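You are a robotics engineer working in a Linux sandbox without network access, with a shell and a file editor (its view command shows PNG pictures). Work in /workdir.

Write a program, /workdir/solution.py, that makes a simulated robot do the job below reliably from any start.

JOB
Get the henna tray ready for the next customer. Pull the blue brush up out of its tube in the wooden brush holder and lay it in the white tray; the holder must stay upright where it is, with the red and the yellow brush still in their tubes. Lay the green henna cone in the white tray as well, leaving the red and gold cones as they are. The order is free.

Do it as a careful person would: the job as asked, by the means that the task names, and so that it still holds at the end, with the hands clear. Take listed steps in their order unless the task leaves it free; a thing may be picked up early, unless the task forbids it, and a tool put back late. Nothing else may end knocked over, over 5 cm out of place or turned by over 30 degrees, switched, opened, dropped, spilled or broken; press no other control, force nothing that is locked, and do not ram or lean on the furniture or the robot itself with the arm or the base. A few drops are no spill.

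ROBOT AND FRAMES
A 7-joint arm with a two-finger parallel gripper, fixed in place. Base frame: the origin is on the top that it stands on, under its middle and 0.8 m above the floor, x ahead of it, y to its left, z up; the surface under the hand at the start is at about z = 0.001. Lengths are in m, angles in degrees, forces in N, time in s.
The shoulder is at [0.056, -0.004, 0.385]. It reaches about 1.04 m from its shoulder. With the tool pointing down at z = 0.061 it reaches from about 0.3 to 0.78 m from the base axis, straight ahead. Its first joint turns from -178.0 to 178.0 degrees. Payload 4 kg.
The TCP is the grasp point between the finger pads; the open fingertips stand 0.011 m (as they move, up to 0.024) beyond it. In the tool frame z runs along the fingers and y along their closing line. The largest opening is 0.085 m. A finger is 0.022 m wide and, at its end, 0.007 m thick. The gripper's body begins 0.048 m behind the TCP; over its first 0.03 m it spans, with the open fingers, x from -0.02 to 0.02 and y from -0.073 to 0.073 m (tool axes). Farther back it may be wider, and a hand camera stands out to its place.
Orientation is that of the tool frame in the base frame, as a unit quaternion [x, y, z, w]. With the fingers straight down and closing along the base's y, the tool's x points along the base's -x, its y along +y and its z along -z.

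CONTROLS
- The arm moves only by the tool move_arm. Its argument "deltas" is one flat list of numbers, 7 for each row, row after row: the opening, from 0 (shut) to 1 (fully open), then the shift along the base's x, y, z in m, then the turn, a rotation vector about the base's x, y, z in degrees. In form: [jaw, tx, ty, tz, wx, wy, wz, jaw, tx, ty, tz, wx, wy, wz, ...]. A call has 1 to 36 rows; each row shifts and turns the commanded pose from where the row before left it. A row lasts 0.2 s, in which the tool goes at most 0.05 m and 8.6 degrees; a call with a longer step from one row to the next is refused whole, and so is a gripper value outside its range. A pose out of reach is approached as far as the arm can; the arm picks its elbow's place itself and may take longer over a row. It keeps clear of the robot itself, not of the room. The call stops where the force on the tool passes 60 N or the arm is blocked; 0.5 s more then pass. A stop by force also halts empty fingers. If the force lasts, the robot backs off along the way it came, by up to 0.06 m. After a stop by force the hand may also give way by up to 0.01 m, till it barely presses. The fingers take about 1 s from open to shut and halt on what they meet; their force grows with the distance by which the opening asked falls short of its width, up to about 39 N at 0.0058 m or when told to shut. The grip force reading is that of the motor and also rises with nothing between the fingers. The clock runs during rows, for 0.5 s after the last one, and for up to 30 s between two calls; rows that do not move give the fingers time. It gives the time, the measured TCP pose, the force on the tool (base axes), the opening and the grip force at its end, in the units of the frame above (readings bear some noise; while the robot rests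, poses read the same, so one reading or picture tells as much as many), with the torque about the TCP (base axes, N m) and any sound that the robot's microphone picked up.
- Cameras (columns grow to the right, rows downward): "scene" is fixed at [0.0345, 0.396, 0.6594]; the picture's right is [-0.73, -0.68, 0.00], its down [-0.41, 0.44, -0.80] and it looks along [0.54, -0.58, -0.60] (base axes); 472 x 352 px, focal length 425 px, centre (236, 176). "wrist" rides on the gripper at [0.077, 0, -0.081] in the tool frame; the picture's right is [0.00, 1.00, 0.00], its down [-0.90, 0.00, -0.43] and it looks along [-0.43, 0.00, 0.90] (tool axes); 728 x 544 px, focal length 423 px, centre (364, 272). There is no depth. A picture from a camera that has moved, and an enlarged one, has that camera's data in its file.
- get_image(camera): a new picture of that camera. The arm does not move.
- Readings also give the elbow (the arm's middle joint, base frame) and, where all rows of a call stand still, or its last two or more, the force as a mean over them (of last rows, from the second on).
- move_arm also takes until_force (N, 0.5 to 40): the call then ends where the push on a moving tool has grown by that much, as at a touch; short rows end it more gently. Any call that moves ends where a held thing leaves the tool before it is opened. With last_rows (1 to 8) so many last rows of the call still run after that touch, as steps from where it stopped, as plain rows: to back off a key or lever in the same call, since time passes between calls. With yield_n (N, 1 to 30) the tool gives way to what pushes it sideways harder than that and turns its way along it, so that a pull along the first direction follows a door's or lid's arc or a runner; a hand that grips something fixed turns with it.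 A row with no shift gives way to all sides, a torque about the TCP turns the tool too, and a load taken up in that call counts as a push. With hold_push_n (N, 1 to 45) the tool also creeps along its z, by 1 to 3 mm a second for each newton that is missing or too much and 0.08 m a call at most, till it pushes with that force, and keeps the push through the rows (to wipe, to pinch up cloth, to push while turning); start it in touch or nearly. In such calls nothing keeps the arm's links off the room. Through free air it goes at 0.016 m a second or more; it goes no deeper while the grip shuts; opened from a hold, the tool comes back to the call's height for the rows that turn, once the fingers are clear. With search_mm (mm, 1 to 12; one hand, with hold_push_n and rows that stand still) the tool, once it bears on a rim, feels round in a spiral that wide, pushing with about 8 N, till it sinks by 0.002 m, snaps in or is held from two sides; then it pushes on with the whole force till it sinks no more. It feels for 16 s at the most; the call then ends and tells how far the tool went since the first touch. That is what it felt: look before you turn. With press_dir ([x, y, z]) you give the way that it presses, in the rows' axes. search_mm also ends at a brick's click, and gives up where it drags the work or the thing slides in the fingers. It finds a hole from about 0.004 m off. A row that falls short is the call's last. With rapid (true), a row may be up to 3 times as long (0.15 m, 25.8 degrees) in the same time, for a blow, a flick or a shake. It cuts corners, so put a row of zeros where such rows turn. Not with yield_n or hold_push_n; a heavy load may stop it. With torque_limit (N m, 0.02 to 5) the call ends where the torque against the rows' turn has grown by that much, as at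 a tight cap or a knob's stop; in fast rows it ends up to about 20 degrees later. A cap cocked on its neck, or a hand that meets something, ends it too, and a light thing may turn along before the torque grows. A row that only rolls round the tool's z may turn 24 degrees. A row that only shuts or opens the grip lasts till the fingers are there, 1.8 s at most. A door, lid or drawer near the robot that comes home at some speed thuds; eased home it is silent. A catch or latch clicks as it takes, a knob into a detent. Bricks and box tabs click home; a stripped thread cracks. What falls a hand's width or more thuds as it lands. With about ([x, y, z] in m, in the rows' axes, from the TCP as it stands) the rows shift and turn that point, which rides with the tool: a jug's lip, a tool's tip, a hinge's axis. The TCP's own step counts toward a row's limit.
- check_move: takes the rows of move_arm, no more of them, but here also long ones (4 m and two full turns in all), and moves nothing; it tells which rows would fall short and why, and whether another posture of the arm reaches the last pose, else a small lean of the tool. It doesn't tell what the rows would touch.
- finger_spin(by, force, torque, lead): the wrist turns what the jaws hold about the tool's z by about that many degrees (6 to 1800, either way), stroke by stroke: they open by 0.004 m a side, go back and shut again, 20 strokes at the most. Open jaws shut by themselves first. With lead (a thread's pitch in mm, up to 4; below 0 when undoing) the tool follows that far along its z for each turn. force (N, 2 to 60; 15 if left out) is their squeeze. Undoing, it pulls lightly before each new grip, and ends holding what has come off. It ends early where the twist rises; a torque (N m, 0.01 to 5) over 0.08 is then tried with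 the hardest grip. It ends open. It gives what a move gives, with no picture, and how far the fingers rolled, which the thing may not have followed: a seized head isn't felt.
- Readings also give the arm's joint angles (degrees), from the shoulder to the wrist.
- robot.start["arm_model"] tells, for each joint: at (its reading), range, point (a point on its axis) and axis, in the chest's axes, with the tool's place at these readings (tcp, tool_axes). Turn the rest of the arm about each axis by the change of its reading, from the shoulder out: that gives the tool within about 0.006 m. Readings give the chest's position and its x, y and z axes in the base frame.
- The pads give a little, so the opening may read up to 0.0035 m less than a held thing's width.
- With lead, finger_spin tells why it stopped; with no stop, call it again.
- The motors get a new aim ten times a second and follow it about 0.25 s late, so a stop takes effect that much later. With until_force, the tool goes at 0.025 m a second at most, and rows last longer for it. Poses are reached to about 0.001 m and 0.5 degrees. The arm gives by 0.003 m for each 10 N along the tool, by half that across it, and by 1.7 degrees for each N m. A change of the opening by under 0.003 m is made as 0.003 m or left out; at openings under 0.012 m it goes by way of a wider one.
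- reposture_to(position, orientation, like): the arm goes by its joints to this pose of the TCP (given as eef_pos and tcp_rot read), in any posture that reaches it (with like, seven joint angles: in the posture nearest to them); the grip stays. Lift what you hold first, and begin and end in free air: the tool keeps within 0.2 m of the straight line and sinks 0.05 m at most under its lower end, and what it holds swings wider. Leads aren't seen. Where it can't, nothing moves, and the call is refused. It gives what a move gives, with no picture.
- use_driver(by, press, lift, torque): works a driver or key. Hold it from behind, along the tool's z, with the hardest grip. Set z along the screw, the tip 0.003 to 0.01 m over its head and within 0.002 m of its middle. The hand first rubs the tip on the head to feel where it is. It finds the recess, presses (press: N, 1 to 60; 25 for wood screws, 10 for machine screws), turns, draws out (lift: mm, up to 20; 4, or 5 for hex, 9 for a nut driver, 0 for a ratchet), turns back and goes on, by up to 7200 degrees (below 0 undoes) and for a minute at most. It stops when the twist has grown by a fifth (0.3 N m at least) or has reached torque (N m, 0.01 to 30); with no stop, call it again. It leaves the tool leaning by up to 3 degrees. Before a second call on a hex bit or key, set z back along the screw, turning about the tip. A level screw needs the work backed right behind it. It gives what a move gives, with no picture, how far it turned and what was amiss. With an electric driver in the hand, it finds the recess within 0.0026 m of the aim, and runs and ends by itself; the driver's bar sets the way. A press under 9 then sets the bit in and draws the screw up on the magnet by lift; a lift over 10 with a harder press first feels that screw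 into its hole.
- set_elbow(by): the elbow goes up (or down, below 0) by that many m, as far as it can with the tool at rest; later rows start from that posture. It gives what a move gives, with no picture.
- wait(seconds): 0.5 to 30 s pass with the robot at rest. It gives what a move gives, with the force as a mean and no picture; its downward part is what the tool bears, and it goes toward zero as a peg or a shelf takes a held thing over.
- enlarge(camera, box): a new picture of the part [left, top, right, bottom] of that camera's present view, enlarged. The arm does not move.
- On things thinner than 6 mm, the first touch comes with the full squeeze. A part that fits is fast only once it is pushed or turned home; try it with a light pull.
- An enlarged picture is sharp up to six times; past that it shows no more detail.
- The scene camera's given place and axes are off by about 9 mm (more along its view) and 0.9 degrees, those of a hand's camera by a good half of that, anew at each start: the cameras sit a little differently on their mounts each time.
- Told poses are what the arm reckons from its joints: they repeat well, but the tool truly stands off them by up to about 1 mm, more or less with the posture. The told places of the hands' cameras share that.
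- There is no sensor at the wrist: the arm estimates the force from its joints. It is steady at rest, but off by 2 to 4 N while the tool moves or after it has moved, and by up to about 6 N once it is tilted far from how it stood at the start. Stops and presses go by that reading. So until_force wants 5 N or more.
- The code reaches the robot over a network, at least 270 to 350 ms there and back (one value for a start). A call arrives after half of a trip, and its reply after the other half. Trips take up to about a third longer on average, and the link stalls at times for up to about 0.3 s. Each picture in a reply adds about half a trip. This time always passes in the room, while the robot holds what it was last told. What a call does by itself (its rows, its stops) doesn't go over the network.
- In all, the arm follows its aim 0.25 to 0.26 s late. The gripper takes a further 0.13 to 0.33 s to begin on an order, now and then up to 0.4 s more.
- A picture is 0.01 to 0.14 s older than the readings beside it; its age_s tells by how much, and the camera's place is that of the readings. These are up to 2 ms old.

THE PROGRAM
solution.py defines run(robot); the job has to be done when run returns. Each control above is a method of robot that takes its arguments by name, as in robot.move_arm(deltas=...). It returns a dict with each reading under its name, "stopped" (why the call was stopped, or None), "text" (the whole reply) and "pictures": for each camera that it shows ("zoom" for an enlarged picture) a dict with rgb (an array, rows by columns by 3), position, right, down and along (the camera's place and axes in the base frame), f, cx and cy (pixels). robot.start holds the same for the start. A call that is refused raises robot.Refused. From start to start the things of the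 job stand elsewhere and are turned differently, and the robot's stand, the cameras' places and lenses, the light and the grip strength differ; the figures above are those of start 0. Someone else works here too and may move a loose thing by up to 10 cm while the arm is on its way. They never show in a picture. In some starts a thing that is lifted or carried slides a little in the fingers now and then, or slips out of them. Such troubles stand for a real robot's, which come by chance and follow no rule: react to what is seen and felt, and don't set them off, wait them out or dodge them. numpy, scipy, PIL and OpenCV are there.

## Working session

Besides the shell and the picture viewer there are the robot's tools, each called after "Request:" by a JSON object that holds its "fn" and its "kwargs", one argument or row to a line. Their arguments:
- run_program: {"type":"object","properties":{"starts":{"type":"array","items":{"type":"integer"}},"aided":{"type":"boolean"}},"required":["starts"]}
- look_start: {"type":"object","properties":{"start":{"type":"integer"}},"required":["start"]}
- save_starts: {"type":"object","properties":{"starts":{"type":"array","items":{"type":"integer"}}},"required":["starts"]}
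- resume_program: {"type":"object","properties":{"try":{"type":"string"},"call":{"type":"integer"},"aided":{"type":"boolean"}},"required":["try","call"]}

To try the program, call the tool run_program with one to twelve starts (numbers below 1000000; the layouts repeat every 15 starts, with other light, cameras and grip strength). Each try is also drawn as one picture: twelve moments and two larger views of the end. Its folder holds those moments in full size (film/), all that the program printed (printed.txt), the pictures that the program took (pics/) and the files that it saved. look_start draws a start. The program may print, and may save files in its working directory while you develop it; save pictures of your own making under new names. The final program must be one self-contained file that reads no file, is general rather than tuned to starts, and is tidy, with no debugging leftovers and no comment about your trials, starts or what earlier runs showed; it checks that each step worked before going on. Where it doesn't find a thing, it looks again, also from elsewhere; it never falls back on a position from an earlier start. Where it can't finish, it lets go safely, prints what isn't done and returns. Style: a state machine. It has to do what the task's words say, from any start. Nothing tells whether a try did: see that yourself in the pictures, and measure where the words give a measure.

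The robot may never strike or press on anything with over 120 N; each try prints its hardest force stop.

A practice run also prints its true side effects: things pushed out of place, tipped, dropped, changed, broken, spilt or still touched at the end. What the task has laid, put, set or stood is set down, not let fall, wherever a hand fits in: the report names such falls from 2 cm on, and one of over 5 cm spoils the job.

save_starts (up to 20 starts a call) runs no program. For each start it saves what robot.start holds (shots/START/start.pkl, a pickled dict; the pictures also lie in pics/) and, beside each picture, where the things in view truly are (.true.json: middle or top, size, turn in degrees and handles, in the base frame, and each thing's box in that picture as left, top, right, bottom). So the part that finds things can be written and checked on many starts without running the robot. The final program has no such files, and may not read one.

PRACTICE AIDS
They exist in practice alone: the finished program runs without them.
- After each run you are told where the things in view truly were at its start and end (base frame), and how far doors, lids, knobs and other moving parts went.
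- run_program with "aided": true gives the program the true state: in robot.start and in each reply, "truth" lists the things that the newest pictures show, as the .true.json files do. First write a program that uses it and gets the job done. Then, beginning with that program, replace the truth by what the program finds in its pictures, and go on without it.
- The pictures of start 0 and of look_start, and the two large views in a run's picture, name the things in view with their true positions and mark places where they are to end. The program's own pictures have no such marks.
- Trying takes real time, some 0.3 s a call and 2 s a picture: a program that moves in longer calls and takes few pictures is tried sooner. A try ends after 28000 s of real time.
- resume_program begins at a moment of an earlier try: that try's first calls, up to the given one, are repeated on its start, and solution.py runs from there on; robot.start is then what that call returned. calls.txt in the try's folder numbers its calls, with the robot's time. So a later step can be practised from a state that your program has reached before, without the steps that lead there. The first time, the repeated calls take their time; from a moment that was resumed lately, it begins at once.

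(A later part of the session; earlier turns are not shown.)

```bash
cd /workdir; cat dev/p2_vision.py
```

```text
# ---------------------------------------------------------------- pictures

def shot_axes(shot):
    return np.array([shot["right"], shot["down"], shot["along"]], float).T


class Camera:
    """The hand's camera. Its mount's error (shift, turn) is estimated along with the things."""

    def __init__(self, start):
        shot, (pos, rot) = start["pictures"]["wrist"], tool_pose(start)
        self.given_place = (np.array(shot["position"]) - pos) @ rot
        self.given_axes = rot.T @ shot_axes(shot)
        self.focal, self.centre = shot["f"], np.array([shot["cx"], shot["cy"]]) - 0.5
        self.gains = np.ones(3)
        self.error, self.weight = np.zeros(6), np.diag(1 / np.repeat((0.004, 0.008), 3))
        self.assume(self.error)

    def assume(self, error):
        self.place = self.given_place + error[:3]
        self.axes = self.given_axes @ Rotation.from_rotvec(error[3:]).as_matrix()

    def balance(self, shots):
        """Take the colour cast from the lightest parts of some pictures."""
        pixels = np.vstack([shot["rgb"][::4, ::4].reshape(-1, 3) for shot in shots]).astype(float)
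        pixels = pixels[pixels.max(1) < 250]
        white = np.median(pixels[pixels.sum(1) >= np.percentile(pixels.sum(1), 90)], 0) + 1
        self.gains = white.mean() / white


def colour_masks(image):
    r, g, b = cv2.split(image)
    return {"green": g - np.maximum(r, b) > 3 + 0.2 * g,
            "blue": b - np.maximum(r, g) > 4 + 0.2 * b,
            "red": r - np.maximum(g, b) > 12 + 0.5 * r,
            "yellow": (g - b > 12 + 0.42 * g) & (g > 0.68 * r) & (g < 1.05 * r),
            "tan": (g - b > 6 + 0.14 * g) & (g - b < 0.5 * g) & (g > 0.68 * r) & (g < 0.93 * r),
            "pink": (np.minimum(r, b) - g > 12 + 0.1 * r) & (b > 0.85 * r) & (b < 1.2 * r)}


def blobs(mask):
    """The outlines of a mask's patches, largest first, without specks."""
    outlines = cv2.findContours(mask.astype(np.uint8), cv2.RETR_EXTERNAL, cv2.CHAIN_APPROX_NONE)[0]
    return sorted((o[:, 0].astype(float) for o in outlines if cv2.contourArea(o) > 10), key=len, reverse=True)


def distance_to(mask):
    return cv2.distanceTransform((~mask).astype(np.uint8), cv2.DIST_L2, 3)


def lookup(image, pixels, outside):
    """An image's values at some pixels, and `outside` beyond its borders."""
    index = np.round(pixels).astype(int)
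    within = ((index >= 0) & (index < image.shape[::-1])).all(-1)
    index = index * within[..., None]
    return np.where(within, image[index[..., 1], index[..., 0]], outside)


class Picture:
    """A picture by the hand's camera, with the tool's pose and where each colour shows."""

    def __init__(self, camera, shot, opening, load=None):
        self.camera = camera
        self.rot = shot_axes(shot) @ camera.given_axes.T
        self.pos = np.array(shot["position"]) - self.rot @ camera.given_place
        camera.assume(camera.error)
        self.assume(np.zeros(3))
        image = cv2.GaussianBlur((shot["rgb"] * camera.gains).astype(np.float32), (0, 0), 0.8)
        self.grey = image.min(2)
        self.masks = colour_masks(image)
        self.blobs = {colour: blobs(mask) for colour, mask in self.masks.items()}
        hidden = np.ones(self.grey.shape, np.uint8)
        hidden[2:-2, 2:-2] = 0
        self.framed = hidden == 0
        parts = list(box_corners(hand_boxes(opening)[:7])) + ([load.skin()] if load else [])
        for part in parts:
            pixels = self.project(self.pos + part @ self.rot.T)[0].astype(np.int32)
            cv2.fillConvexPoly(hidden, cv2.convexHull(pixels), 1)
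        self.clear = (distance_to(hidden > 0) > 5) & self.framed

    def assume(self, error):
        """Place the camera, with the arm truly turned a little from its told pose."""
        self.eye = self.pos + self.rot @ self.camera.place
        self.axes = self.rot @ self.camera.axes @ Rotation.from_rotvec(error).as_matrix()

    def project(self, points):
        """The points' pixels (far off for those behind the camera) and the pixels to a metre there."""
        local = (points - self.eye) @ self.axes
        scale = self.camera.focal / np.maximum(local[..., 2], 0.002)
        return self.camera.centre + local[..., :2] * scale[..., None], scale

    def rays(self, pixels):
        """Directions in which the pixels look."""
        return unit(np.column_stack([pixels - self.camera.centre, [self.camera.focal] * len(pixels)]) @ self.axes.T)

    def silhouette(self, rod):
        """Corners of the outline of the rod's coloured part."""
        pixels = self.project(rod.rings(np.array([0.0, rod.painted()]), 14))[0]
        return pixels[cv2.convexHull(pixels.astype(np.float32), returnPoints=False)[:, 0]]

    def outside(self, rod, pixels):
        """How far the pixels lie outside the rod's silhouette (below zero: inside)."""
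        corners = self.silhouette(rod)
        normals = unit((np.roll(corners, -1, 0) - corners) @ ((0.0, -1.0), (1.0, 0.0)))
        return (pixels @ normals.T - (corners * normals).sum(1)).max(1) + 0.5

    def edge(self, rod, slack):
        """Edge pixels of the rod's colour that lie within `slack` metres of its silhouette."""
        pixels = np.vstack([np.zeros((0, 2))] + self.blobs[rod.kind.colour])
        pixels = pixels[lookup(self.clear, pixels, False)]
        return pixels[self.outside(rod, pixels) < slack * self.project(rod.middle())[1]]

    def support(self, rod, slack):
        """The share of the rod's sides that should show here, and the share that does."""
        s = np.linspace(0.0, rod.painted(), 24)
        across = unit(np.cross(rod.way, rod.middle() - self.eye)) * rod.kind.radius(s)[:, None]
        pixels, scale = self.project(np.vstack([rod.at(s) + across, rod.at(s) - across]))
        edge = np.vstack([[(-1e4, -1e4)]] + self.blobs[rod.kind.colour])
        shown = lookup(self.framed, pixels, False) & (cKDTree(edge).query(pixels)[0] < 1.5 + slack * scale)
        covered = [lookup(self.masks[c], pixels, False) for c in ("red", "yellow", "blue", "green")
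                   if c != rod.kind.colour]
        due = lookup(self.clear, pixels, False) & ~np.any(covered, 0)
        return (due | shown).mean(), shown.mean()

    def belies(self, rod):
        """Whether the rod's colour is mostly missing where it should show, or reaches well beyond that."""
        inside = np.zeros(self.grey.shape, np.uint8)
        cv2.fillConvexPoly(inside, self.silhouette(rod).clip(-1e4, 1e4).astype(np.int32), 1)
        inside, mask = inside > 0, self.masks[rod.kind.colour]
        labels = cv2.connectedComponents(mask.astype(np.uint8))[1]
        patches = np.isin(labels, labels[inside & mask])
        beyond = patches & self.clear & (distance_to(inside) > 0.004 * self.project(rod.middle())[1])
        due = inside & self.clear & (distance_to(self.masks["red"] | self.masks["yellow"]) > 5)
        missing = due.sum() > 0.2 * inside.sum() and (due & mask).sum() < 0.35 * due.sum()
        return missing or beyond.sum() > 0.1 * patches.sum()


def share(pictures, masks, points):
    """For each point, the share of the pictures that see it whose mask has it (nan: none sees it)."""
    seen, hits = np.zeros((2, len(points)))
    for picture, mask in zip(pictures, masks):
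        pixels = picture.project(points)[0]
        sees = lookup(picture.clear, pixels, False)
        seen += sees
        hits += sees & lookup(mask, pixels, False)
    return np.where(seen > 0, hits / np.maximum(seen, 1), np.nan)


# ---------------------------------------------------------------- finding the things

def temper(misfit, knee):
    """Lessen misfits beyond the knee, so that stray edge points count for little."""
    return np.sign(misfit) * knee * np.sqrt(np.log1p((misfit / knee) ** 2))


def fit(camera, tracks, learn=False):
    """Fit the tracked things to their edges, along with the errors of the mount and of each pose."""
    pictures = list(dict.fromkeys(picture for track in tracks for picture in track.edges))
    cuts = np.cumsum([6, 3 * len(pictures)] + [len(track.state) for track in tracks])[:-1]

    def misfit(x, looseness):
        mount, poses, *states = np.split(x, cuts)
        camera.assume(mount)
        for picture, error in zip(pictures, poses.reshape(-1, 3)):
            picture.assume(error)
        for track, state in zip(tracks, states):
            track.state = state
        priors = [camera.weight @ (mount - camera.error), poses / 0.003]
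        return np.concatenate(priors + [track.misfit(looseness) for track in tracks])

    x = np.concatenate([camera.error, np.zeros(3 * len(pictures))] + [track.state for track in tracks])
    for looseness in (5.0, 1.0):
        result = least_squares(misfit, x, args=(looseness,), x_scale=0.01, ftol=1e-3, max_nfev=12)
        x = result.x
    misfit(x, 1.0)
    if learn:
        spread = np.linalg.inv(result.jac.T @ result.jac + np.eye(len(x)))[:6, :6]
        spread += np.diag(np.repeat((0.0004, 0.001), 3) ** 2)
        camera.error, camera.weight = x[:6], np.linalg.cholesky(np.linalg.inv(spread)).T


class FingerTrack:
    """The column midway between the open fingers, from the edges that several pictures share."""

    def __init__(self, camera, shots):
        self.camera, self.state, self.edges = camera, np.zeros(0), {}
        levels = [np.log(10 + cv2.GaussianBlur(shot["rgb"].astype(np.float32), (0, 0), 1.5)) for shot in shots]
        shared = np.min([np.linalg.norm(np.dstack(np.gradient(a, axis=(0, 1))), axis=2) for a in levels], 0) ** 0.5
        u, v = self.pixel((0.0, -FULL_OPENING / 2 - 0.004, 0.0)).astype(int)
        left, right = shared[v - 70:v + 50, u - 60:u + 70], shared[v - 80:v + 60, ::-1][:, u - 130:u + 140]
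        _, self.likeness, _, (column, _) = cv2.minMaxLoc(cv2.matchTemplate(right, left, cv2.TM_CCOEFF_NORMED))
        self.middle = (shared.shape[1] - 1 + 70 - column) / 2

    def pixel(self, point):
        local = (point - self.camera.place) @ self.camera.axes
        return self.camera.centre + self.camera.focal * local[:2] / local[2]

    def misfit(self, looseness):
        return [(self.pixel(np.zeros(3))[0] - self.middle) / 1.5 * (self.likeness > 0.45)]


class RodTrack:
    """A rod (its two ends) and its edges in some pictures; prior(rod) tells what is likely."""

    def __init__(self, rod, prior):
        self.kind, self.state, self.prior, self.edges = rod.kind, rod.ends().ravel(), prior, {}

    @property
    def rod(self):
        return Rod(self.kind, self.state[:3], self.state[3:] - self.state[:3])

    def gather(self, pictures, slack):
        rod = self.rod
        for picture in pictures:
            pixels, scale = picture.edge(rod, slack), picture.project(rod.middle())[1]
            self.edges.pop(picture, None)
            if len(pixels) >= 12 and scale < picture.camera.focal / 0.04:
                self.edges[picture] = pixels[::1 + len(pixels) // 80], 0.7 + 0.0004 * scale

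    def misfit(self, looseness):
        rod = self.rod
        parts = [[(np.linalg.norm(self.state[3:] - self.state[:3]) - self.kind.length) / 0.001], self.prior(rod)]
        for picture, (pixels, noise) in self.edges.items():
            off = picture.outside(rod, pixels) / noise
            parts.append(temper(off, looseness * np.where(off > 0, 2.0, 1.0)) * np.sqrt(12 / len(pixels)))
        return np.concatenate(parts)

    def merit(self, pictures, slack):
        """About the number of pictures that bear the rod out, less half of those that don't."""
        rod = self.rod
        due, shown = np.sum([picture.support(rod, slack) for picture in pictures], 0)
        if self.kind is BRUSH and not rod.stands():
            # The bristles tell its tail from its head.
            bristles = rod.at(self.kind.length - np.array([0.006, 0.012, 0.018]))
            shown += 0.3 * np.mean([lookup(p.masks["tan"], p.project(bristles)[0], False) for p in pictures])
        return shown - 0.5 * (due - shown)


def ground_under(rod, tray):
    return TRAY_FLOOR if tray.room(rod.middle()) > 0 else 0.0


def could_rest(rod):
    """Whether the rod could stand in a tube, or lie on or lean against the things on the table."""
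    low = rod.ends()[:, 2].min()
    if rod.stands():
        return rod.kind is not CONE and -0.03 < low < 0.04
    return bool(rod.kind.holds) and rod.way[2] < 0.8 and -0.02 < low < 0.045


def at_rest(tray):
    """The prior for a rod that stands in a tube or lies on the table or in the tray."""
    def prior(rod):
        heights = rod.ends()[:, 2]
        if rod.stands():
            return temper(np.array([(heights[1] - TUBE_FOOT) / 0.002, np.hypot(*rod.way[:2]) / 0.2]), 2.0)
        return temper((heights - rod.kind.radii - ground_under(rod, tray)) / 0.0015, 2.0)
    return prior


def patch_ends(picture, colour):
    """The rays to both ends, either way round, of each of the larger patches of a colour."""
    patches = picture.blobs[colour][:4]
    for pixels in patches + ([np.vstack(patches[:2])] if len(patches) > 1 else []):
        centre = pixels.mean(0)
        axis = np.linalg.svd(pixels - centre, full_matrices=False)[2][0]
        along = (pixels - centre) @ axis
        rays = picture.rays(centre + np.outer((along.min(), along.max()), axis))
        yield from (rays, rays[::-1])


def guess_rods(pictures, kind):
    """Rods that would explain a patch: lying flat, standing, or where two pictures' rays meet."""
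    sights = [(picture.eye, rays) for picture in pictures for rays in patch_ends(picture, kind.colour)]
    levels = [kind.radii] + ([] if kind is CONE else [(TUBE_FOOT + kind.length, TUBE_TOP)])
    ends = [eye + rays * ((z - eye[2]) / np.minimum(rays[:, 2], -0.01))[:, None]
            for (eye, rays), z in itertools.product(sights, np.array(levels))]
    for (eye, rays), (other_eye, other_rays) in itertools.combinations(sights, 2):
        normal = np.cross(rays, other_rays)
        size = np.linalg.norm(normal, axis=1)
        if size.min() > 0.15 and np.abs(normal @ (other_eye - eye) / size).max() < 0.012:
            reach = (np.cross(other_eye - eye, other_rays) * normal).sum(1) / size ** 2
            ends.append(eye + rays * reach[:, None])
    rods = [Rod(kind, head, tail - head) for head, tail in ends
            if 0.3 < np.linalg.norm(tail - head) / kind.painted < 1.5]
    return [rod for rod in rods if could_rest(rod)]


def find_rod(camera, pictures, kind, tray_track):
    """The track of the rod that the pictures bear out best, or None."""
    fit(camera, [tray_track])
    prior = at_rest(tray_track.tray)
    tracks = [RodTrack(rod, prior) for rod in guess_rods(pictures, kind)]
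    tracks.sort(key=lambda track: -track.merit(pictures, 0.008))
    distinct = []
    for track in tracks:
        if len(distinct) < 4 and all(track.rod.apart(other.rod) > 0.025 for other in distinct):
            track.gather(pictures, 0.025)
            distinct.append(track)
    best, best_merit = None, 0.7
    for track in distinct:
        fit(camera, [track])
        track.gather(pictures, 0.008)
        fit(camera, [track])
        merit = track.merit(pictures, 0.001)
        if merit > best_merit and could_rest(track.rod):
            best, best_merit = track, merit
    return best


class TrayTrack:
    """The tray (x, y, turn in tens of radians) and its outer edge in some pictures."""

    POINTS, NORMALS = Tray(0.0, 0.0, 0.0).outline(TRAY_OUTER, TRAY_RIM, 0.016)
    SIDES = np.unique(NORMALS, axis=0, return_inverse=True)[1].ravel()

    def __init__(self, x, y, yaw):
        self.state, self.edges = np.array([x, y, np.radians(yaw) / 10]), {}

    @property
    def tray(self):
        return Tray(*self.state[:2], np.degrees(10 * self.state[2]))

    def trace(self, picture, slack):
        """Look for the step from the dark table to the white tray across its expected outline."""
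        tray = self.tray
        normals = self.NORMALS @ tray.rot.T
        wall_shows = ((picture.eye - tray.to_base(self.POINTS)) * normals).sum(1) > 0
        points = self.POINTS - TRAY_RIM * np.outer(wall_shows, UP)
        inward = np.linspace(slack, -slack, 41)[:, None] * normals[:, None]
        lines = picture.project(tray.to_base(points)[:, None] + inward)[0].clip(-1e4, 1e4)
        due = lookup(picture.clear, lines, False).all(1)
        level = 10 + cv2.remap(picture.grey, lines.astype(np.float32), None, cv2.INTER_LINEAR)
        slope = np.gradient(cv2.GaussianBlur(level, (7, 1), 0), axis=1)
        risen = level > 1.3 * np.minimum.accumulate(level, 1)
        peaks = risen & (slope > np.roll(slope, -1, 1)) & (slope > 0.2 * slope.max(1, keepdims=True))
        step = peaks.argmax(1)
        found = due & (step > 3) & (step < 38) & (level[:, :4].mean(1) < 0.6 * level.max(1))
        pixels = lines[np.arange(len(lines)), step]
        along = picture.project(tray.to_base(points) + 0.002 * np.cross(UP, normals))[0] - lines[:, 20]
        across = unit(along @ ((0.0, -1.0), (1.0, 0.0)))
        return due, found, (points[found], pixels[found], across[found])

    def gather(self, pictures, slack):
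        for picture in pictures:
            self.edges[picture] = self.trace(picture, slack)[2]

    def misfit(self, looseness):
        tray = self.tray
        return np.concatenate([
            0.2 * temper(((pixels - picture.project(tray.to_base(points))[0]) * across).sum(1), 1.5 * looseness)
            for picture, (points, pixels, across) in self.edges.items()])

    def sides_found(self, pictures):
        """For each side, how many of its points should show and how many do."""
        traces = [self.trace(picture, 0.008) for picture in pictures]
        return [np.bincount(self.SIDES, np.sum([t[i] for t in traces], 0)) for i in (0, 1)]


def find_tray(camera, pictures):
    """The track of the light rectangle, dark round about, that holds something red and gold; or None."""
    cell = 0.005
    xs, ys = np.arange(0.0, 1.15, cell), np.arange(-0.75, 0.75, cell)
    grid = np.stack(combos(xs, ys, [TRAY_RIM / 2]), 1)

    def plan_view(masks, unseen):
        return np.nan_to_num(share(pictures, masks, grid), nan=unseen).reshape(len(xs), -1).astype(np.float32)

    def mean_in(view, region):
        return cv2.filter2D(view, -1, (region / region.sum()).astype(np.float32))

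    light = plan_view([p.grey > 0.42 * np.percentile(p.grey, 99) for p in pictures], 0.5)
    red, gold, green, blue = (plan_view([p.masks[c] for p in pictures], 0.0)
                              for c in ("red", "yellow", "green", "blue"))
    light = np.minimum(light + red + gold + green + blue, 1.0)
    offsets = np.stack(combos(*[cell * np.arange(-48, 49)] * 2, [0.0]), 1).reshape(97, 97, 3)
    best = (-np.inf,)
    for yaw in range(0, 180, 3):
        beyond = (np.abs(offsets @ turn(UP, yaw))[..., :2] - TRAY_OUTER).max(2)
        inside, ring = beyond < -0.004, (beyond > 0.006) & (beyond < 0.026)
        cones = np.minimum(np.minimum(mean_in(red, inside), mean_in(gold, inside)) / 0.008, 1.0)
        score = 3 * mean_in(light, inside) - mean_in(light, ring) + cones
        i, j = np.unravel_index(score.argmax(), score.shape)
        best = max(best, (score[i, j], xs[i], ys[j], yaw))
    if best[0] < 2.7:
        return None
    track = TrayTrack(*best[1:])
    for slack in (0.02, 0.012, 0.008):
        track.gather(pictures, slack)
        fit(camera, [track])
    due, found = track.sides_found(pictures)
    return track if (found > np.maximum(4, 0.3 * due)).sum() >= 3 else None


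def find_held(picture, expected):
    """The rod between the pads, in the tool frame: as expected, unless the picture shows that it has slid.

    It can only slide and swing in the plane between the pads, so its width in each row of the picture tells.
    """
    kind, camera = expected.kind, picture.camera
    rows = np.arange(4, picture.grey.shape[0] - 4, 4)
    middle = int(picture.project(picture.pos)[0][0])
    seen = picture.masks[kind.colour][rows, middle - 65:middle + 66].sum(1)
    if (seen > 8).sum() < 10:
        return expected
    rays = picture.rays(np.column_stack([np.full(len(rows), middle), rows])) @ picture.rot
    rays /= (rays @ camera.axes[:, 2])[:, None]

    slide, swing, sag = combos(np.arange(-28, 17) * 0.002, np.arange(-40, 41) * 2.0, np.arange(-1, 3) * 0.003)
    s = pinch(expected)
    way = apply(turn((0, 1, 0), swing), expected.way)
    across = np.cross(way, (0.0, 1.0, 0.0))
    head = expected.at(s) + sag[:, None] * UP - (s + slide)[:, None] * way
    inward, onward = across @ rays.T, way @ rays.T
    depth = ((head - camera.place) * across).sum(1)[:, None] / inward
    along = depth * onward - ((head - camera.place) * way).sum(1)[:, None]
    within = along.clip(0.0, kind.painted)
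    chord = kind.radius(within) ** 2 - ((along - within) * inward / onward) ** 2
    width = 2 * camera.focal * np.sqrt(chord.clip(0.0)) / np.where(depth > 0.02, depth, np.inf)

    # Shade and sheen can hide its colour, so too little of that counts for less than too much.
    cost = np.min([(((seen - stoutness * width) / (3 + 0.12 * seen)).clip(-0.5, 1.0) ** 2).sum(1)
                   for stoutness in (0.86, 0.91, 0.96, 1.01, 1.06)], 0)
    heights = picture.pos[2] + (head @ picture.rot[2])[:, None] + np.outer(way @ picture.rot[2], (0.0, kind.length))
    cost += ((TRAY_FLOOR - (heights - kind.radii).min(1)).clip(0.0) / 0.003) ** 2
    cost += np.log1p((slide / 0.003) ** 2) + np.log1p((swing / 5) ** 2) + np.log1p((sag / 0.002) ** 2)
    return Rod(kind, head[cost.argmin()], way[cost.argmin()])


def holder_points(brushes):
    """The holder's tubes and base, from the brushes that stand in it."""
    feet = np.array([b.at(b.kind.length - (TUBE_TOP - TUBE_FOOT) / 2) * (1, 1, 0) for b in brushes])
    a, b = max(itertools.product(feet, repeat=2), key=lambda pair: np.linalg.norm(pair[0] - pair[1]))
    u, v = combos(*[np.arange(-half, half + 0.001, 0.01) for half in HOLDER_HALF])
    k, angle, z = combos((-1, 0, 1), np.radians(np.arange(0, 360, 30)), np.linspace(TUBE_FOOT, TUBE_TOP, 7))
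    base = np.stack([u, v, np.full_like(u, TUBE_FOOT)], 1)
    tubes = np.stack([k * TUBE_SPACING + TUBE_RADIUS * np.cos(angle), TUBE_RADIUS * np.sin(angle), z], 1)
    heading = np.degrees(np.arctan2(*(b - a)[1::-1]))
    return np.vstack([base, tubes]) @ turn(UP, heading).T + (a + b) / 2


def other_cone_points(pictures, tray):
    """Whatever shows red or gold in the tray."""
    u, v = combos(*[np.arange(-half, half, 0.004) for half in TRAY_INNER])
    floor = tray.to_base(np.stack([u, v, np.full_like(u, TRAY_FLOOR + 0.006)], 1))
    masks = [distance_to(p.masks["red"] | p.masks["yellow"]) < 4 for p in pictures]
    taken = floor[share(pictures, masks, floor) >= 0.5]
    return np.vstack([taken, taken + 0.014 * UP])


def card_points(pictures):
    """The space that all pictures show in the pink of the price card."""
    space = np.stack(combos(np.arange(0.1, 1.0, 0.01), np.arange(-0.7, 0.7, 0.01),
                            np.linspace(0.01, CARD_HEIGHT, 6)), 1)
    masks = [distance_to(cv2.medianBlur(p.masks["pink"].astype(np.uint8), 3) > 0) < 7 for p in pictures]
    return space[share(pictures, masks, space) > 0.7]


def verge_points(pictures, tray):
    """A band just beyond the dark cloth, where a book lies or the table ends."""
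    xs, ys = np.arange(0.0, 1.15, 0.008), np.arange(-0.75, 0.75, 0.008)
    grid = np.stack(combos(xs, ys, [BOOK_HEIGHT]), 1)
    seen = share(pictures, [p.grey > 0.5 * np.percentile(p.grey, 99) for p in pictures], grid)
    light = ((seen > 0.9) & (tray.room(grid) < -0.025)).reshape(len(xs), -1).astype(np.uint8)
    light = cv2.morphologyEx(light, cv2.MORPH_OPEN, np.ones((5, 5))) > 0
    return grid[(light & (distance_to(~light) < 3)).ravel()]


class Scene:
    """What a round of pictures shows: the tray, the rods and the things to keep clear of."""

    def __init__(self, camera, pictures, tray_track, kinds, learn):
        found = {kind: find_rod(camera, pictures, kind, tray_track) for kind in kinds}
        self.tracks = {kind: track for kind, track in found.items() if track}
        fit(camera, [tray_track, *self.tracks.values()], learn)
        self.tray_track, self.tray = tray_track, tray_track.tray
        due, found = tray_track.sides_found(pictures)
        self.plain_sides = found > 0.8 * due
        standing = [track.rod for track in self.tracks.values() if track.rod.stands()]
        self.verge = verge_points(pictures, self.tray)
        parts = [foot_points(), self.verge, self.tray.walls(), other_cone_points(pictures, self.tray),
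                 card_points(pictures)]
        self.fixed = np.vstack(parts + ([holder_points(standing)] if standing else []))

    def cloud(self, but=None):
        """Points on everything in the way, except the given kind of rod."""
        skins = [track.rod.skin() for kind, track in self.tracks.items() if kind is not but]
        return thin_out(np.vstack([self.fixed] + skins), 0.005)

    def in_tray(self, kind):
        """Whether that rod is seen to lie in the tray, below the rim."""
        if kind not in self.tracks:
            return False
        ends = self.tracks[kind].rod.ends()
        return self.tray.room(ends).min() > -0.004 and ends[:, 2].max() < TRAY_RIM

    def tray_stays(self, picture):
        """Whether a later picture shows the tray's sides where they were."""
        due, found = self.tray_track.sides_found([picture])
        return not np.any(self.plain_sides & (due >= 5) & (found < 0.25 * due))
```

```bash
cd /workdir; cat dev/p3_plan.py
```

```text
# ---------------------------------------------------------------- planning

class Plan:
    """A tool pose to work at, the place to come from and the shift to leave by."""

    def __init__(self, pos, rot, entry, leave, posture, cost):
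        self.pos, self.rot, self.entry, self.leave = pos, rot, entry, leave
        self.posture, self.cost = posture, cost    # the posture is the one at the entry


def shortfall(value, wanted):
    """Zero from the wanted value on, growing to one at zero."""
    return np.maximum(0.0, 1.0 - value / wanted) ** 2


def best_plan(arm, posture, pos, rot, entry, leave, cost, crowding):
    """The cheapest candidate that the arm reaches, with a liking for short ways from `posture`; or None.

    crowding(indices) gives an added cost for each, infinite where the hand does not fit.
    """
    stretch = np.max([arm.stretch(p, rot) for p in (pos, entry, pos + leave)], 0)
    cost = np.where(stretch < 1, cost + stretch ** 2, np.inf)
    order = np.argsort(cost)[:min(np.isfinite(cost).sum(), 6000)]
    best = None
    for first in range(0, len(order), 150):
        picks = order[first:first + 150]
        bound = best.cost if best else np.inf
        if bound < cost[picks[0]] + first / 3000:
            break
        total = cost[picks] + crowding(picks)
        picks, total = picks[total < bound], total[total < bound]
        if len(picks) == 0:
            continue
        q, margin = arm.solve(pos[picks], rot[picks])
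        q_entry, at_entry = arm.follow(entry[picks], rot[picks], q)
        _, at_leave = arm.follow(pos[picks] + leave[picks], rot[picks], q)
        margin = np.min([margin, at_entry, at_leave], 0)
        total = np.where(margin > 4, total + 2 * shortfall(margin, 25.0), np.inf)
        total += np.abs(q_entry - posture).max(1) / 300
        k = total.argmin()
        if total[k] < bound:
            i = picks[k]
            best = Plan(pos[i], rot[i], entry[i], leave[i], q_entry[k], total[k])
    return best


def grasp_frames(way, outward, slant, side):
    """Tool orientations that close across a rod, coming from `outward`, at `slant` to its way."""
    cos, sin = np.cos(np.radians(slant))[:, None], np.sin(np.radians(slant))[:, None]
    z = cos * way - sin * outward
    x = side[:, None] * (sin * way + cos * outward)
    return np.stack([x, np.cross(z, x), z], 2)


def standing_grasps(rod):
    """Held aslant near its top, a brush can be laid flat with the hand above the tray's walls."""
    s, around, slant, side = combos((0.045, 0.035, 0.025), np.arange(0, 360, 7.5), np.arange(20, 61, 5), (1, -1))
    outward = apply(turn(rod.way, around), unit(np.cross(rod.way, (0.0, 1.0, 0.0))))
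    rot = grasp_frames(rod.way, outward, slant, side)
    pos = rod.at(s) - PAD_DEPTH * rot[:, :, 2]
    cost = ((0.045 - s) / 0.015) ** 2 + ((60 - slant) / 28) ** 2 + (side < 0) * shortfall(slant - 20, 35)
    leave = (TUBE_TOP + 0.025 - rod.ends()[1, 2]) * unit(UP - rod.way)
    return pos, rot, pos - 0.07 * rot[:, :, 2], np.tile(leave, (len(pos), 1)), cost


def lying_grasps(rod, ground):
    """Grasps from above, best with the fingers upright and their tips well below the rod's axis."""
    kind, level = rod.kind, unit(rod.way * (1, 1, 0))
    hold, roll, pitch, side = combos(range(len(kind.holds)), (0, 6, -6, 12, -12, 20, -20),
                                     (0, 5, -5, 10, -10, 20, -20, 30, -30), (1, -1))
    s = np.array(kind.holds)[hold.astype(int)]
    outward = apply(turn(level, roll), UP)
    rot = grasp_frames(level, outward, 90 + pitch, side)
    pos = rod.at(s) - PAD_DEPTH * rot[:, :, 2]
    pads = hand_boxes(kind.girth)[:2]
    lack = np.maximum(0.0, ground + TIP_GAP - pos[:, 2] - lowest(rot, pads))
    pos = pos + outward * (lack / outward[:, 2])[:, None]
    # The cone meets only the pads' edges on its thick side, a brush their lower edges.
    edges = np.array([(x, 0.0, pads[0, 1, 2]) for x in pads[0, :, 0]])
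    tips = pos[:, None] + edges @ rot.transpose(0, 2, 1)
    along = (tips - rod.head) @ rod.way
    depth = ((rod.at(along) - tips) * outward[:, None]).sum(2)
    overlap = depth[np.arange(len(pos)), along.argmin(1)] if kind is CONE else depth.max(1)
    cost = 0.25 * hold + (roll / 7) ** 2 + np.abs(pitch) / 3 + 3 * shortfall(overlap, 0.005)
    cost[overlap < 0.002] = np.inf
    return pos, rot, pos + 0.09 * outward, np.tile(0.06 * UP, (len(pos), 1)), cost


def plan_grasp(arm, posture, rod, opening, cloud, ground):
    """How to take a rod that stands in its tube, or lies on ground of the given height."""
    pos, rot, entry, leave, cost = standing_grasps(rod) if rod.stands() else lying_grasps(rod, ground)
    boxes = hand_boxes(opening)
    cost[pos[:, 2] + lowest(rot, boxes[6:]) < ground + 0.012] = np.inf
    cloud = cloud[np.linalg.norm(cloud - rod.middle(), axis=1) < 0.4]
    own = rod.skin()

    def crowding(picks):
        back = (entry - pos)[picks]
        gap = np.min([hand_clearance(pos[picks] + shift, rot[picks], boxes, cloud)
                      for shift in (0.0, back / 3, back * 2 / 3, back, leave[picks] / 4)], 0)
        free = hand_clearance(pos[picks], rot[picks], boxes[6:], own) > 0.004
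        return np.where((gap > 0.002) & free, 6 * shortfall(gap, 0.015), np.inf)

    return best_plan(arm, posture, pos, rot, entry, leave, cost, crowding)


def plan_dragging(arm, posture, rod, cloud):
    """How to roll a lying rod away from what hems it in, with the shut fingertips pressed on top of it."""
    kind, boxes = rod.kind, hand_boxes(0.0)
    s, heading, yaw, lean, toward = combos((0.02, 0.05, 0.08, 0.11), *[np.arange(0, 360, 30)] * 2,
                                           (0, 10, 20), np.arange(0, 360, 45))
    rot = turn(turn(UP, toward)[:, :, 0], lean) @ turn(UP, yaw) @ np.diag((-1.0, 1.0, -1.0))
    pos = rod.at(s) + kind.radius(s)[:, None] * UP - fingertip(0.0) * rot[:, :, 2]
    leave = DRAG * turn(UP, heading)[:, :, 0]
    cloud = cloud[np.linalg.norm(cloud - rod.middle(), axis=1) < 0.4]
    tree, headings = cKDTree(np.vstack([cloud[:, :2], (0.0, 0.0)])), np.unique(heading, return_inverse=True)
    shifts = np.array([0.0, 0.3, 1.0])[:, None, None] * DRAG * turn(UP, headings[0])[:, :, 0]
    before, soon, after = tree.query((rod.beads()[0] + shifts[:, :, None])[..., :2])[0].min(2)[:, headings[1]]
    cost = 6 * shortfall(after, 0.05) + (lean / 10) ** 2 + 20 * np.abs(s - kind.holds[0] + 0.015)
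    cost[(soon < before) | (after < before + DRAG / 3) | (lean == 0) & (toward > 0)] = np.inf

    def crowding(picks):
        gap = np.min([hand_clearance(pos[picks] + shift, rot[picks], boxes, cloud)
                      for shift in (0.0, 0.04 * UP, 0.08 * UP, leave[picks])], 0)
        return np.where(gap > 0.001, 4 * shortfall(gap, 0.015), np.inf)

    return best_plan(arm, posture, pos, rot, pos + 0.08 * UP, leave, cost, crowding)


def plan_laying(arm, posture, held, width, tray, cloud, spare):
    """How to lay the held rod (given in the tool frame) on a free part of the tray's floor.

    Its lower end lands first and it then tips flat between the pads as the hand goes on down.
    With `spare` it keeps to one side, so that room is left for the next thing.
    """
    kind = held.kind
    radii = np.array(kind.radii)
    s = pinch(held)
    above = unit(np.cross(held.way, (0.0, 1.0, 0.0)))
    above *= 1 if above @ (0.3, 0.0, -1.0) > 0 else -1
    in_hand = np.stack([held.way, np.cross(above, held.way), above], 1)
    taper = np.degrees((radii[0] - radii[1]) / kind.length)
    yaw, roll, dip = combos(np.arange(0, 360, 15), np.arange(-24, 25, 8),
                            (-34, -28, -22, -16, -10, -5, 0, 5, 10, 16, 22, 28, 34, 40, 48, 56))
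    heading = turn(UP, yaw + tray.pose[2])
    lying = heading @ turn((1, 0, 0), roll)
    rot = lying @ turn((0, 1, 0), dip + taper) @ in_hand.T
    grip = rot @ held.at(s)
    boxes = hand_boxes(width + RELEASE_GAP)
    height = TRAY_FLOOR - np.minimum(lowest(rot, boxes[:2]) - TIP_GAP, grip[:, 2] - kind.radius(s))
    fall = height + grip[:, 2] - kind.radius(s) - TRAY_FLOOR
    body = height + lowest(rot, boxes[6:]) - TRAY_RIM
    easy_dip = 12 if kind.length - s > 0.11 else 0
    turn_cost = (fall / 0.016) ** 2 + (roll / 18) ** 2 + ((dip - easy_dip) / 22) ** 2 + 3 * shortfall(body, 0.025)
    # Only a long lever tips it with next to no force.
    lever = np.where(dip > 0, kind.length - s, s)
    turn_cost += (np.abs(dip) > 10) * 12 * shortfall(lever, 0.08)
    turn_cost[(fall > 0.03) | (body < -0.01)] = np.inf

    u, v, k = combos(np.arange(-0.135, 0.136, 0.015), np.arange(-0.06, 0.061, 0.012),
                     np.flatnonzero(np.isfinite(turn_cost) & (turn_cost < turn_cost.min() + 5)))
    k = k.astype(int)
    middle = tray.to_base(np.stack([u, v, 0 * u], 1))
    ends = middle[:, None] + np.array([[-0.5], [0.5]]) * kind.length * heading[k, None, :, 0]
    wall_gap = (tray.room(ends) - radii).min(1)
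    middle, k, v, wall_gap = (a[wall_gap > 0.008] for a in (middle, k, v, wall_gap))
    way = heading[k, :, 0]
    gap = np.full(len(k), 0.05)
    inside = thin_out(cloud[tray.room(cloud) > 0.003] * (1, 1, 0), 0.004)
    if len(inside) and len(k):
        beads = middle[:, None] + np.linspace(-0.5, 0.5, 12)[:, None] * kind.length * way[:, None]
        gap = cKDTree(inside).query(beads, distance_upper_bound=0.06)[0].min(1) - kind.girth / 2
    cost = turn_cost[k] + 5 * shortfall(wall_gap, 0.032) + 5 * shortfall(gap, 0.04)
    if spare:
        cost += 0.8 * np.abs(np.sin(np.radians(yaw[k]))) + 1.5 * shortfall(np.abs(v), 0.048)
    cost[gap < 0.006] = np.inf
    pos = middle + (s - kind.length / 2) * way - grip[k]
    pos[:, 2] = height[k]
    lowest_end = (rot[:, 2] @ held.at((0.0, kind.length)).T).min(1)
    entry = pos.copy()
    entry[:, 2] = np.maximum(height + 0.08, TRAY_RIM + 0.04 - lowest_end)[k]
    leave, rot = 0.07 * lying[k, :, 2], rot[k]
    cloud = cloud[np.linalg.norm(cloud - tray.centre, axis=1) < 0.5]

    def crowding(picks):
        gap = np.min([hand_clearance(pos[picks] + shift, rot[picks], boxes, cloud)
                      for shift in (0.0, 0.02 * UP, leave[picks] / 5)], 0)
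        return np.where(gap > 0.004, 4 * shortfall(gap, 0.02), np.inf)

    return best_plan(arm, posture, pos, rot, entry, leave, cost, crowding)


def lowering_path(held, plan):
    """TCP points down to a laying pose, such that the end that lands first need not slide."""
    rod = held.carried_to(plan.pos, plan.rot)
    s = pinch(held)
    end = rod.kind.length if rod.way[2] < 0 else 0.0
    lever = rod.at(end) - rod.at(s)
    rises = np.linspace(plan.entry[2] - plan.pos[2], 0.0, 12)
    drop = np.minimum(rod.at(s)[2] + rises - TRAY_FLOOR - rod.kind.radius(end), -lever[2])
    span = np.sqrt(np.maximum(lever @ lever - drop ** 2, 0.0))
    return plan.pos + rises[:, None] * UP + (span[-1] - span)[:, None] * unit(lever * (1, 1, 0))


def plan_route(arm, start, goal, opening, held, cloud, verge):
    """Postures that lead by the joints to the goal with the hand and its load clear of things; or None.

    A load goes low and well in from the table's edge, where a fall does the least harm.
    """
    boxes = hand_boxes(opening)
    load = held.beads()[0] if held else np.zeros((1, 3))
    tree = cKDTree(cloud)

    def place(postures):
        pos, rot, _, _ = arm.forward(postures)
        return pos, rot, pos[:, None] + np.einsum("nij,bj->nbi", rot, load)

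    def trace(route):
        return place(np.vstack([np.linspace(a, b, int(np.abs(b - a).max() / 2) + 4) for a, b in zip(route, route[1:])]))

    def clearance(route):
        pos, rot, beads = trace(route)
        over_table = np.minimum(pos[:, 2] + lowest(rot, boxes), beads[..., 2].min(1)) - 0.015
        gap = np.min([hand_clearance(pos, rot, boxes, cloud), over_table, tree.query(beads)[0].min(1) - 0.008], 0)
        # Near either end it may be as tight as that end is.
        reach = np.linalg.norm(pos - pos[[0, -1], None], axis=2)
        wanted = np.minimum(0.035, (gap[[0, -1], None] - 0.004 + 0.25 * reach).min(0))
        return (gap - wanted).min()

    def risk(route):
        middle = trace(route)[2].mean(1)
        inland = np.linalg.norm(middle[:, None, :2] - verge[:, :2], axis=2).min(1, initial=1.0)
        length = np.linalg.norm(np.diff(middle, axis=0), axis=1).sum()
        return np.mean(10 * middle[:, 2] + 4 * shortfall(inland, 0.22)) + length + 0.04 * len(route)

    def moved(postures, shifts):
        pos, rot, _, _ = arm.forward(np.array(postures))
        return list(arm.follow(pos + shifts, rot, np.array(postures))[0])

    rises = np.array([0.04, 0.08, 0.13, 0.2])[:, None] * UP
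    ups, downs = ([[]] + [[q] for q in moved([end] * len(rises), rises)] for end in (start, goal))
    routes = [[start, *ups[i], *downs[j], goal]
              for i, j in sorted(itertools.product(range(5), repeat=2), key=lambda ij: sum(ij) + max(ij))]
    high = np.array([(start[0] + goal[0]) / 2, 15.0, 0.0, 85.0, 0.0, 65.0, (start[6] + goal[6]) / 2])
    routes += [[start, *ups[i], high, *downs[i], goal] for i in (2, 3, 4)]
    if held:
        inward = -unit(arm.forward(start[None])[0][0] * (1, 1, 0))
        sidesteps = moved([start] * 4, 0.11 * turn(UP, np.array([-30, 0, 30, 55])) @ inward + 0.02 * UP)
        for first in [[], ups[1], ups[2]] + [[q] for q in sidesteps]:
            postures = np.linspace([start, *first][-1], goal, 5)
            beads = place(postures)[2]
            course = np.column_stack([beads[..., :2].mean(1), beads[..., 2].min(1)])
            straight = np.linspace(course[0], course[-1], 5) - course
            bulge = np.array([[0.0], [0.8], [1.0], [0.8], [0.0]])
            for bow, rise in ((0.0, 0.01), (0.05, 0.01), (0.1, 0.02), (0.03, 0.05)):
                shifts = straight + bulge * (rise * UP - bow * unit(course * (1, 1, 0)))
                routes.append([start, *first, *moved(postures[1:-1], shifts[1:-1]), goal])
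        routes.sort(key=risk)
    slack = []
    for route in routes:
        slack.append(clearance(route))
        if slack[-1] >= 0:
            break
    return routes[np.argmax(slack)][1:] if max(slack) > -0.02 else None
```

```bash
cd /workdir; cat dev/p4_job.py; cat dev/p5_dev.py; cat dev/ed.py
```

```text
# ---------------------------------------------------------------- moving

class Trouble(Exception):
    """A step did not work; the message tells what was seen or felt."""


class Hand:
    """Moves the arm, and keeps its last reading and what it holds."""

    def __init__(self, robot):
        self.robot, self.arm = robot, Arm(robot.start)
        self.jaw = 1.0
        self.load = None    # the held rod, in the tool frame
        self.note(robot.start)

    def note(self, reading):
        """Take in a reading, and tell whether its move ran to the end."""
        self.pos, self.rot = tool_pose(reading)
        self.width, self.posture = reading["gripper_width"], np.array(reading["joint angles"])
        stopped = reading.get("stopped") or ""
        if self.load and (self.width < 0.002 or "left the tool" in stopped):
            name, self.load = self.load.kind.name, None
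            raise Trouble(f"the {name} slipped out of the fingers")
        return not stopped

    def grip(self, opening):
        self.jaw = float(min(1.0, opening / FULL_OPENING))
        self.note(self.robot.move_arm(deltas=[self.jaw, 0, 0, 0, 0, 0, 0] * 2))

    def glide(self, poses, step=0.025, **options):
        """Go straight from pose to pose, and tell whether the way was free."""
        rows, pos, rot = [], self.pos, self.rot
        for next_pos, next_rot in poses:
            twist = Rotation.from_matrix(next_rot @ rot.T).as_rotvec(degrees=True)
            count = 1 + int(max(np.linalg.norm(next_pos - pos) / step, np.linalg.norm(twist) / 5))
            rows += [[self.jaw, *(next_pos - pos) / count, *twist / count]] * count
            pos, rot = next_pos, next_rot
        return all(self.note(self.robot.move_arm(deltas=np.ravel(rows[i:i + 36]).tolist(), **options))
                   for i in range(0, len(rows), 36))

    def shift(self, by, **options):
        return self.glide([(self.pos + by, self.rot)], **options)

    def swing(self, posture):
        """Go by the joints to a posture; where that is refused, by rows along the same way."""
        count = 2 + int(np.abs(posture - self.posture).max() / 12)
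        pos, rot, _, _ = self.arm.forward(np.linspace(self.posture, posture, count)[1:])
        try:
            reading = self.robot.reposture_to(position=pos[-1].tolist(), like=posture.tolist(),
                                              orientation=Rotation.from_matrix(rot[-1]).as_quat().tolist())
        except self.robot.Refused:
            return self.glide(zip(pos, rot))
        return self.note(reading)

    def travel(self, posture, cloud):
        """Go to a posture by a way that keeps clear of the cloud."""
        route = plan_route(self.arm, self.posture, posture, self.width, self.load, cloud)
        if route is None:
            raise Trouble("no free way was found")
        if not all(self.swing(stop) for stop in route):
            raise Trouble("the arm was stopped on its way")

    def travel_to_entry(self, plan, cloud):
        """Go to a plan's entry, the last part straight along the plan's own direction."""
        before = plan.entry + 0.06 * unit(plan.entry - plan.pos)
        posture, margin = self.arm.follow(before[None], plan.rot[None], plan.posture[None])
        self.travel(posture[0] if margin[0] > 2 else plan.posture, cloud)
        if not self.glide([(plan.entry, plan.rot)], step=0.015):
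            raise Trouble("the arm was stopped on its way")


# ---------------------------------------------------------------- the job

# Where the hand's camera looks from: its place, the spot on the table and the picture's heading.
VIEWS = [((0.61, -0.20, 0.57), (0.57, -0.17), 0), ((0.56, 0.04, 0.58), (0.47, 0.0), 35),
         ((0.48, 0.26, 0.56), (0.43, 0.14), 55)]
SPARE_VIEWS = [((0.40, 0.40, 0.52), (0.25, 0.35), 60), ((0.50, 0.0, 0.50), (0.25, 0.0), 0),
               ((0.66, 0.08, 0.50), (0.70, 0.05), 20), ((0.52, -0.35, 0.52), (0.50, -0.35), -20)]
MAX_TAKES = 6       # approaches to one thing
MAX_CARRIES = 5     # goes at laying it, for each time that it is taken
MAX_TROUBLES = 12


class Job:
    """The state machine. Each state is a method that returns the next state, or None at the end.

    survey -> choose -> approach -> grasp -> lift -> carry -> lower -> release -> survey -> ... -> report
    A Trouble in any state leads through back_off to a new survey, or in the end to give_up.
    """

    def __init__(self, robot):
        self.robot, self.hand, self.camera = robot, Hand(robot), Camera(robot.start)
        self.scene = self.kind = self.plan = self.opening = None
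        self.takes = {CONE: 0, BRUSH: 0}
        self.carries = self.troubles = 0
        self.unlaid = set()           # taken, and not set down by the hand since
        self.tray_doubted = False
        self.way_out = 0.05 * UP

    def run(self):
        state = self.survey
        while state:
            try:
                state = state()
            except Trouble as trouble:
                print(f"{state.__name__}: {trouble}")
                self.troubles += 1
                state = self.back_off if self.troubles < MAX_TROUBLES else self.give_up

    # What the states share

    def cloud(self, but=None):
        return self.scene.cloud(but) if self.scene else foot_points()

    def shoot(self):
        return self.robot.get_image(camera="wrist")["pictures"]["wrist"]

    def picture(self, shot):
        return Picture(self.camera, shot, self.hand.width, self.hand.load)

    def shoot_from(self, place, spot, heading):
        hand, camera = self.hand, self.camera
        along = unit(np.subtract((*spot, 0.0), place))
        right = unit(np.cross(along, turn(UP, heading)[:, 0]))
        rot = np.stack([right, np.cross(along, right), along], 1) @ camera.given_axes.T
        hand.travel(hand.arm.solve((place - rot @ camera.given_place)[None], rot[None])[0][0], self.cloud())
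        if not hand.load and hand.jaw < 1:
            hand.grip(FULL_OPENING)
        return self.shoot()

    def look_at_load(self):
        """Bring the held rod's place in the hand up to date; gives the picture."""
        shot = self.shoot()
        self.hand.load = find_held(self.picture(shot), self.hand.load)
        return self.picture(shot)

    def load_ends(self):
        return self.hand.load.carried_to(self.hand.pos, self.hand.rot).ends()

    def done(self, kind):
        return self.scene.in_tray(kind) and kind not in self.unlaid

    # The states

    def survey(self):
        """Look at the table from above, and from further places while anything is missing."""
        hand, camera, first = self.hand, self.camera, self.scene is None
        if first:
            hand.shift(max(0.0, 0.36 - hand.pos[2]) * UP, step=0.04)
        shots = [self.shoot_from(*view) for view in VIEWS[::1 if hand.pos[1] < 0.03 else -1]]
        if first:
            camera.balance(shots)
            fit(camera, [FingerTrack(camera, shots)], learn=True)
        kinds = [k for k in (CONE, BRUSH, *OTHER_BRUSHES) if not (hand.load and hand.load.kind is k)]
        for spare in (None, *SPARE_VIEWS):
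            shots += [self.shoot_from(*spare)] if spare else []
            pictures = [self.picture(shot) for shot in shots]
            tray_track = find_tray(camera, pictures)
            if tray_track:
                self.scene = Scene(camera, pictures, tray_track, kinds, learn=self.scene is None)
                if len(self.scene.tracks) == len(kinds):
                    break
        if not tray_track:
            print("survey: the white tray was not found")
            return self.give_up
        return self.carry if hand.load else self.choose

    def choose(self):
        """Pick the next thing that is not yet laid in the tray and that the hand can get at."""
        for kind in (CONE, BRUSH):
            if kind not in self.scene.tracks or self.done(kind) or self.takes[kind] >= MAX_TAKES:
                continue
            rod = self.scene.tracks[kind].rod
            ground = max(ground_under(rod, self.scene.tray), (rod.ends()[:, 2] - kind.radii).min() - 0.004)
            options = []
            for play, extra_cost in ((0.022, 0.0), (0.012, 1.5)):
                opening = kind.girth + play
                plan = plan_grasp(self.hand.arm, self.hand.posture, rod, opening, self.cloud(kind), ground)
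                options += [(plan.cost + extra_cost, opening, plan)] if plan else []
            if options:
                _, self.opening, self.plan = min(options)
                self.kind = kind
                self.takes[kind] += 1
                return self.approach
            print(f"choose: the hand cannot get at the {kind.name}")
        return self.report

    def approach(self):
        """Bring the open fingers round the thing in steps, looking after each that it is still there."""
        hand, plan, track = self.hand, self.plan, self.scene.tracks[self.kind]
        planned = track.rod
        s = pinch(planned.seen_from(plan.pos, plan.rot))
        hand.grip(self.opening)
        hand.travel_to_entry(plan, self.cloud())
        self.way_out = plan.entry - plan.pos
        for part in (0.45, 0.0, None):
            picture = self.picture(self.shoot())
            track.gather([picture], 0.008)
            fit(self.camera, [track])
            due, shown = picture.support(track.rod, 0.002)
            if shown < 0.7 * due or track.rod.apart(planned) > 0.015:
                raise Trouble(f"the {self.kind.name} is not where it was seen before")
            if part is not None:
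                aim = plan.pos + part * self.way_out + (track.rod.at(s) - planned.at(s)) * (1, 1, planned.stands())
                hand.glide([(aim, plan.rot)], step=0.005, until_force=8)
                if np.linalg.norm(hand.pos - aim) > 0.004:
                    raise Trouble(f"the hand stopped short of the {self.kind.name}")
        return self.grasp

    def grasp(self):
        hand, kind = self.hand, self.kind
        hand.grip(0.0)
        if not 0.004 < hand.width < kind.girth + 0.004:
            width = hand.width
            hand.grip(self.opening)
            raise Trouble(f"the fingers shut to {1000 * width:.0f} mm, which does not fit the {kind.name}")
        hand.load = self.scene.tracks.pop(kind).rod.seen_from(hand.pos, hand.rot)
        self.unlaid.add(kind)
        self.carries, self.tray_doubted = 0, False
        return self.lift

    def lift(self):
        """Raise the thing, a brush along its tube, and see that it has come clear."""
        hand = self.hand
        clear = TUBE_TOP + 0.015 if hand.load.carried_to(hand.pos, hand.rot).stands() else TRAY_RIM + 0.01
        if not hand.shift(self.plan.leave, step=0.005, until_force=14):
            hand.load = None
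            hand.grip(self.opening)
            raise Trouble(f"the {self.kind.name} did not come free")
        self.way_out = 0.05 * UP
        self.look_at_load()
        lack = clear - self.load_ends()[:, 2].min()
        if lack > 0:
            hand.shift((lack + 0.01) * UP, step=0.01)
        return self.carry

    def carry(self):
        """Take the thing over a free part of the tray; plan anew if it has slid or the tray has moved."""
        hand, held = self.hand, self.hand.load
        self.carries += 1
        if self.carries > MAX_CARRIES:
            return self.give_up
        spare = self.kind is CONE and not self.done(BRUSH)
        self.plan = plan_laying(hand.arm, hand.posture, held, hand.width, self.scene.tray, self.cloud(), spare)
        if self.plan is None:
            raise Trouble(f"no way was found to lay the {self.kind.name} in the tray")
        hand.travel_to_entry(self.plan, self.cloud())
        picture = self.look_at_load()
        if not self.tray_doubted and not self.scene.tray_stays(picture):
            self.tray_doubted = True
            raise Trouble("the tray's sides are not where they were seen before")
        if hand.load.apart(held) > 0.015 and self.carries < MAX_CARRIES:
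            print(f"carry: the {self.kind.name} sits differently in the fingers")
            return self.carry
        return self.lower

    def lower(self):
        """Set the thing on the tray's floor, and see that it is down before letting go."""
        hand, plan = self.hand, self.plan
        hand.glide([(pos, plan.rot) for pos in lowering_path(hand.load, plan)[1:]], step=0.005, until_force=10)
        self.look_at_load()
        ends = self.load_ends()
        height = (ends[:, 2] - self.kind.radii).mean() - TRAY_FLOOR
        if height < 0.014 + 0.005 * self.carries and self.scene.tray.room(ends).min() > 0:
            return self.release
        print(f"lower: the {self.kind.name} is not down on the tray's floor")
        hand.glide([(plan.entry + 0.02 * UP, plan.rot)], step=0.015)
        self.look_at_load()
        return self.carry

    def release(self):
        hand = self.hand
        hand.load = None
        hand.grip(hand.width + RELEASE_GAP)
        self.unlaid.discard(self.kind)
        hand.shift(self.plan.leave, step=0.012)
        return self.survey

    def back_off(self):
        way_out, self.way_out = self.way_out, 0.05 * UP
        if self.hand.pos[2] < 0.3:
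            self.hand.shift(way_out, step=0.012)
        return self.survey

    def give_up(self):
        """Set down whatever is held, straight below, and take the hand away."""
        hand = self.hand
        if hand.load:
            hand.load = None
            room = hand.pos[2] + lowest(hand.rot[None], hand_boxes(hand.width))[0] - TRAY_FLOOR - TIP_GAP
            hand.shift(-room * UP, until_force=7)
            hand.grip(hand.width + RELEASE_GAP)
        hand.shift(max(0.0, 0.25 - hand.pos[2]) * UP)
        return self.report

    def report(self):
        """Tell what the last survey shows to be left undone."""
        scene = self.scene
        left = [f"the {kind.name} was not seen lying in the tray"
                for kind in (CONE, BRUSH) if not (scene and scene.in_tray(kind))]
        left += [f"the {kind.name} was not seen standing in its tube"
                 for kind in OTHER_BRUSHES if scene and kind not in scene.tracks]
        print("Not done: " + "; ".join(left) if left else "Done: the green cone and the blue brush lie in the tray.")


def run(robot):
    Job(robot).run()


# ---- development logging
import pickle as _pickle, time as _time, traceback as _tb
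np.set_printoptions(precision=4, suppress=True, linewidth=170)
def run(robot):
    out = open('dev.txt', 'w'); log = []; now = ['start']; last = [robot.start]
    def say(*a): print(*a, file=out, flush=True)
    class Spy:
        start, Refused = robot.start, robot.Refused
        def __getattr__(self, name):
            def call(**k):
                try: r = getattr(robot, name)(**k)
                except robot.Refused as e:
                    say('  REFUSED', name, e, k.get('like')); print('REFUSED', name); raise
                if name == 'get_image':
                    p, R = tool_pose(last[0])
                    log.append(dict(tag=now[0], cam='wrist', pic=r['pictures']['wrist'], pos=p, rot=R, w=last[0]['gripper_width'], truth=r.get('truth'))); say('  pic', len(log) - 1, sorted(r) if len(log) == 1 else '')
                else:
                    last[0] = r
                    say('  ', name[:4], 't', r['time'], r['eef_pos'], 'F', r['contact_force'], 'w', r['gripper_width'], r['gripper_force'], np.round(r['joint angles']).astype(int), r['stopped'], [x for x in r if 'reach' in x])
                return r
            return call
    job = Job(Spy())
    def wrap(name):
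        f = getattr(job, name)
        def g():
            now[0] = name; say('STATE', name); t = _time.process_time()
            try: return f()
            except Trouble as e: say('  TROUBLE', e); raise
            finally:
                if name == 'survey' and job.scene:
                    say('  tray', job.scene.tray.pose, 'mount', job.camera.error)
                    for k, tr in job.scene.tracks.items(): say('  ', k.name, tr.rod.ends().ravel())
                if name in ('choose', 'carry') and job.plan: say('  plan', job.plan.pos, 'cost %.2f' % job.plan.cost, 'z', job.plan.rot[:, 2], job.opening)
                if job.hand.load: h = job.hand.load; say('  load s %.3f ang %.1f' % (pinch(h), np.degrees(np.arctan2(h.way[0], h.way[2]))), job.load_ends().ravel())
                say('  cpu %.1f' % (_time.process_time() - t))
        g.__name__ = name; setattr(job, name, g)
    for n in 'survey choose approach grasp lift carry lower release back_off give_up report'.split(): wrap(n)
    try: job.run()
    finally: _pickle.dump(log, open('log.pkl', 'wb'))
def sub(path,*pairs):
    p=open(path).read()
    for a,b in pairs:
        assert p.count(a)==1,(path,a,p.count(a)); p=p.replace(a,b)
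    open(path,'w').write(p)
def between(path,a,b):
    p=open(path).read(); i=p.index(a); return p[i:p.index(b,i) if b else None]
```

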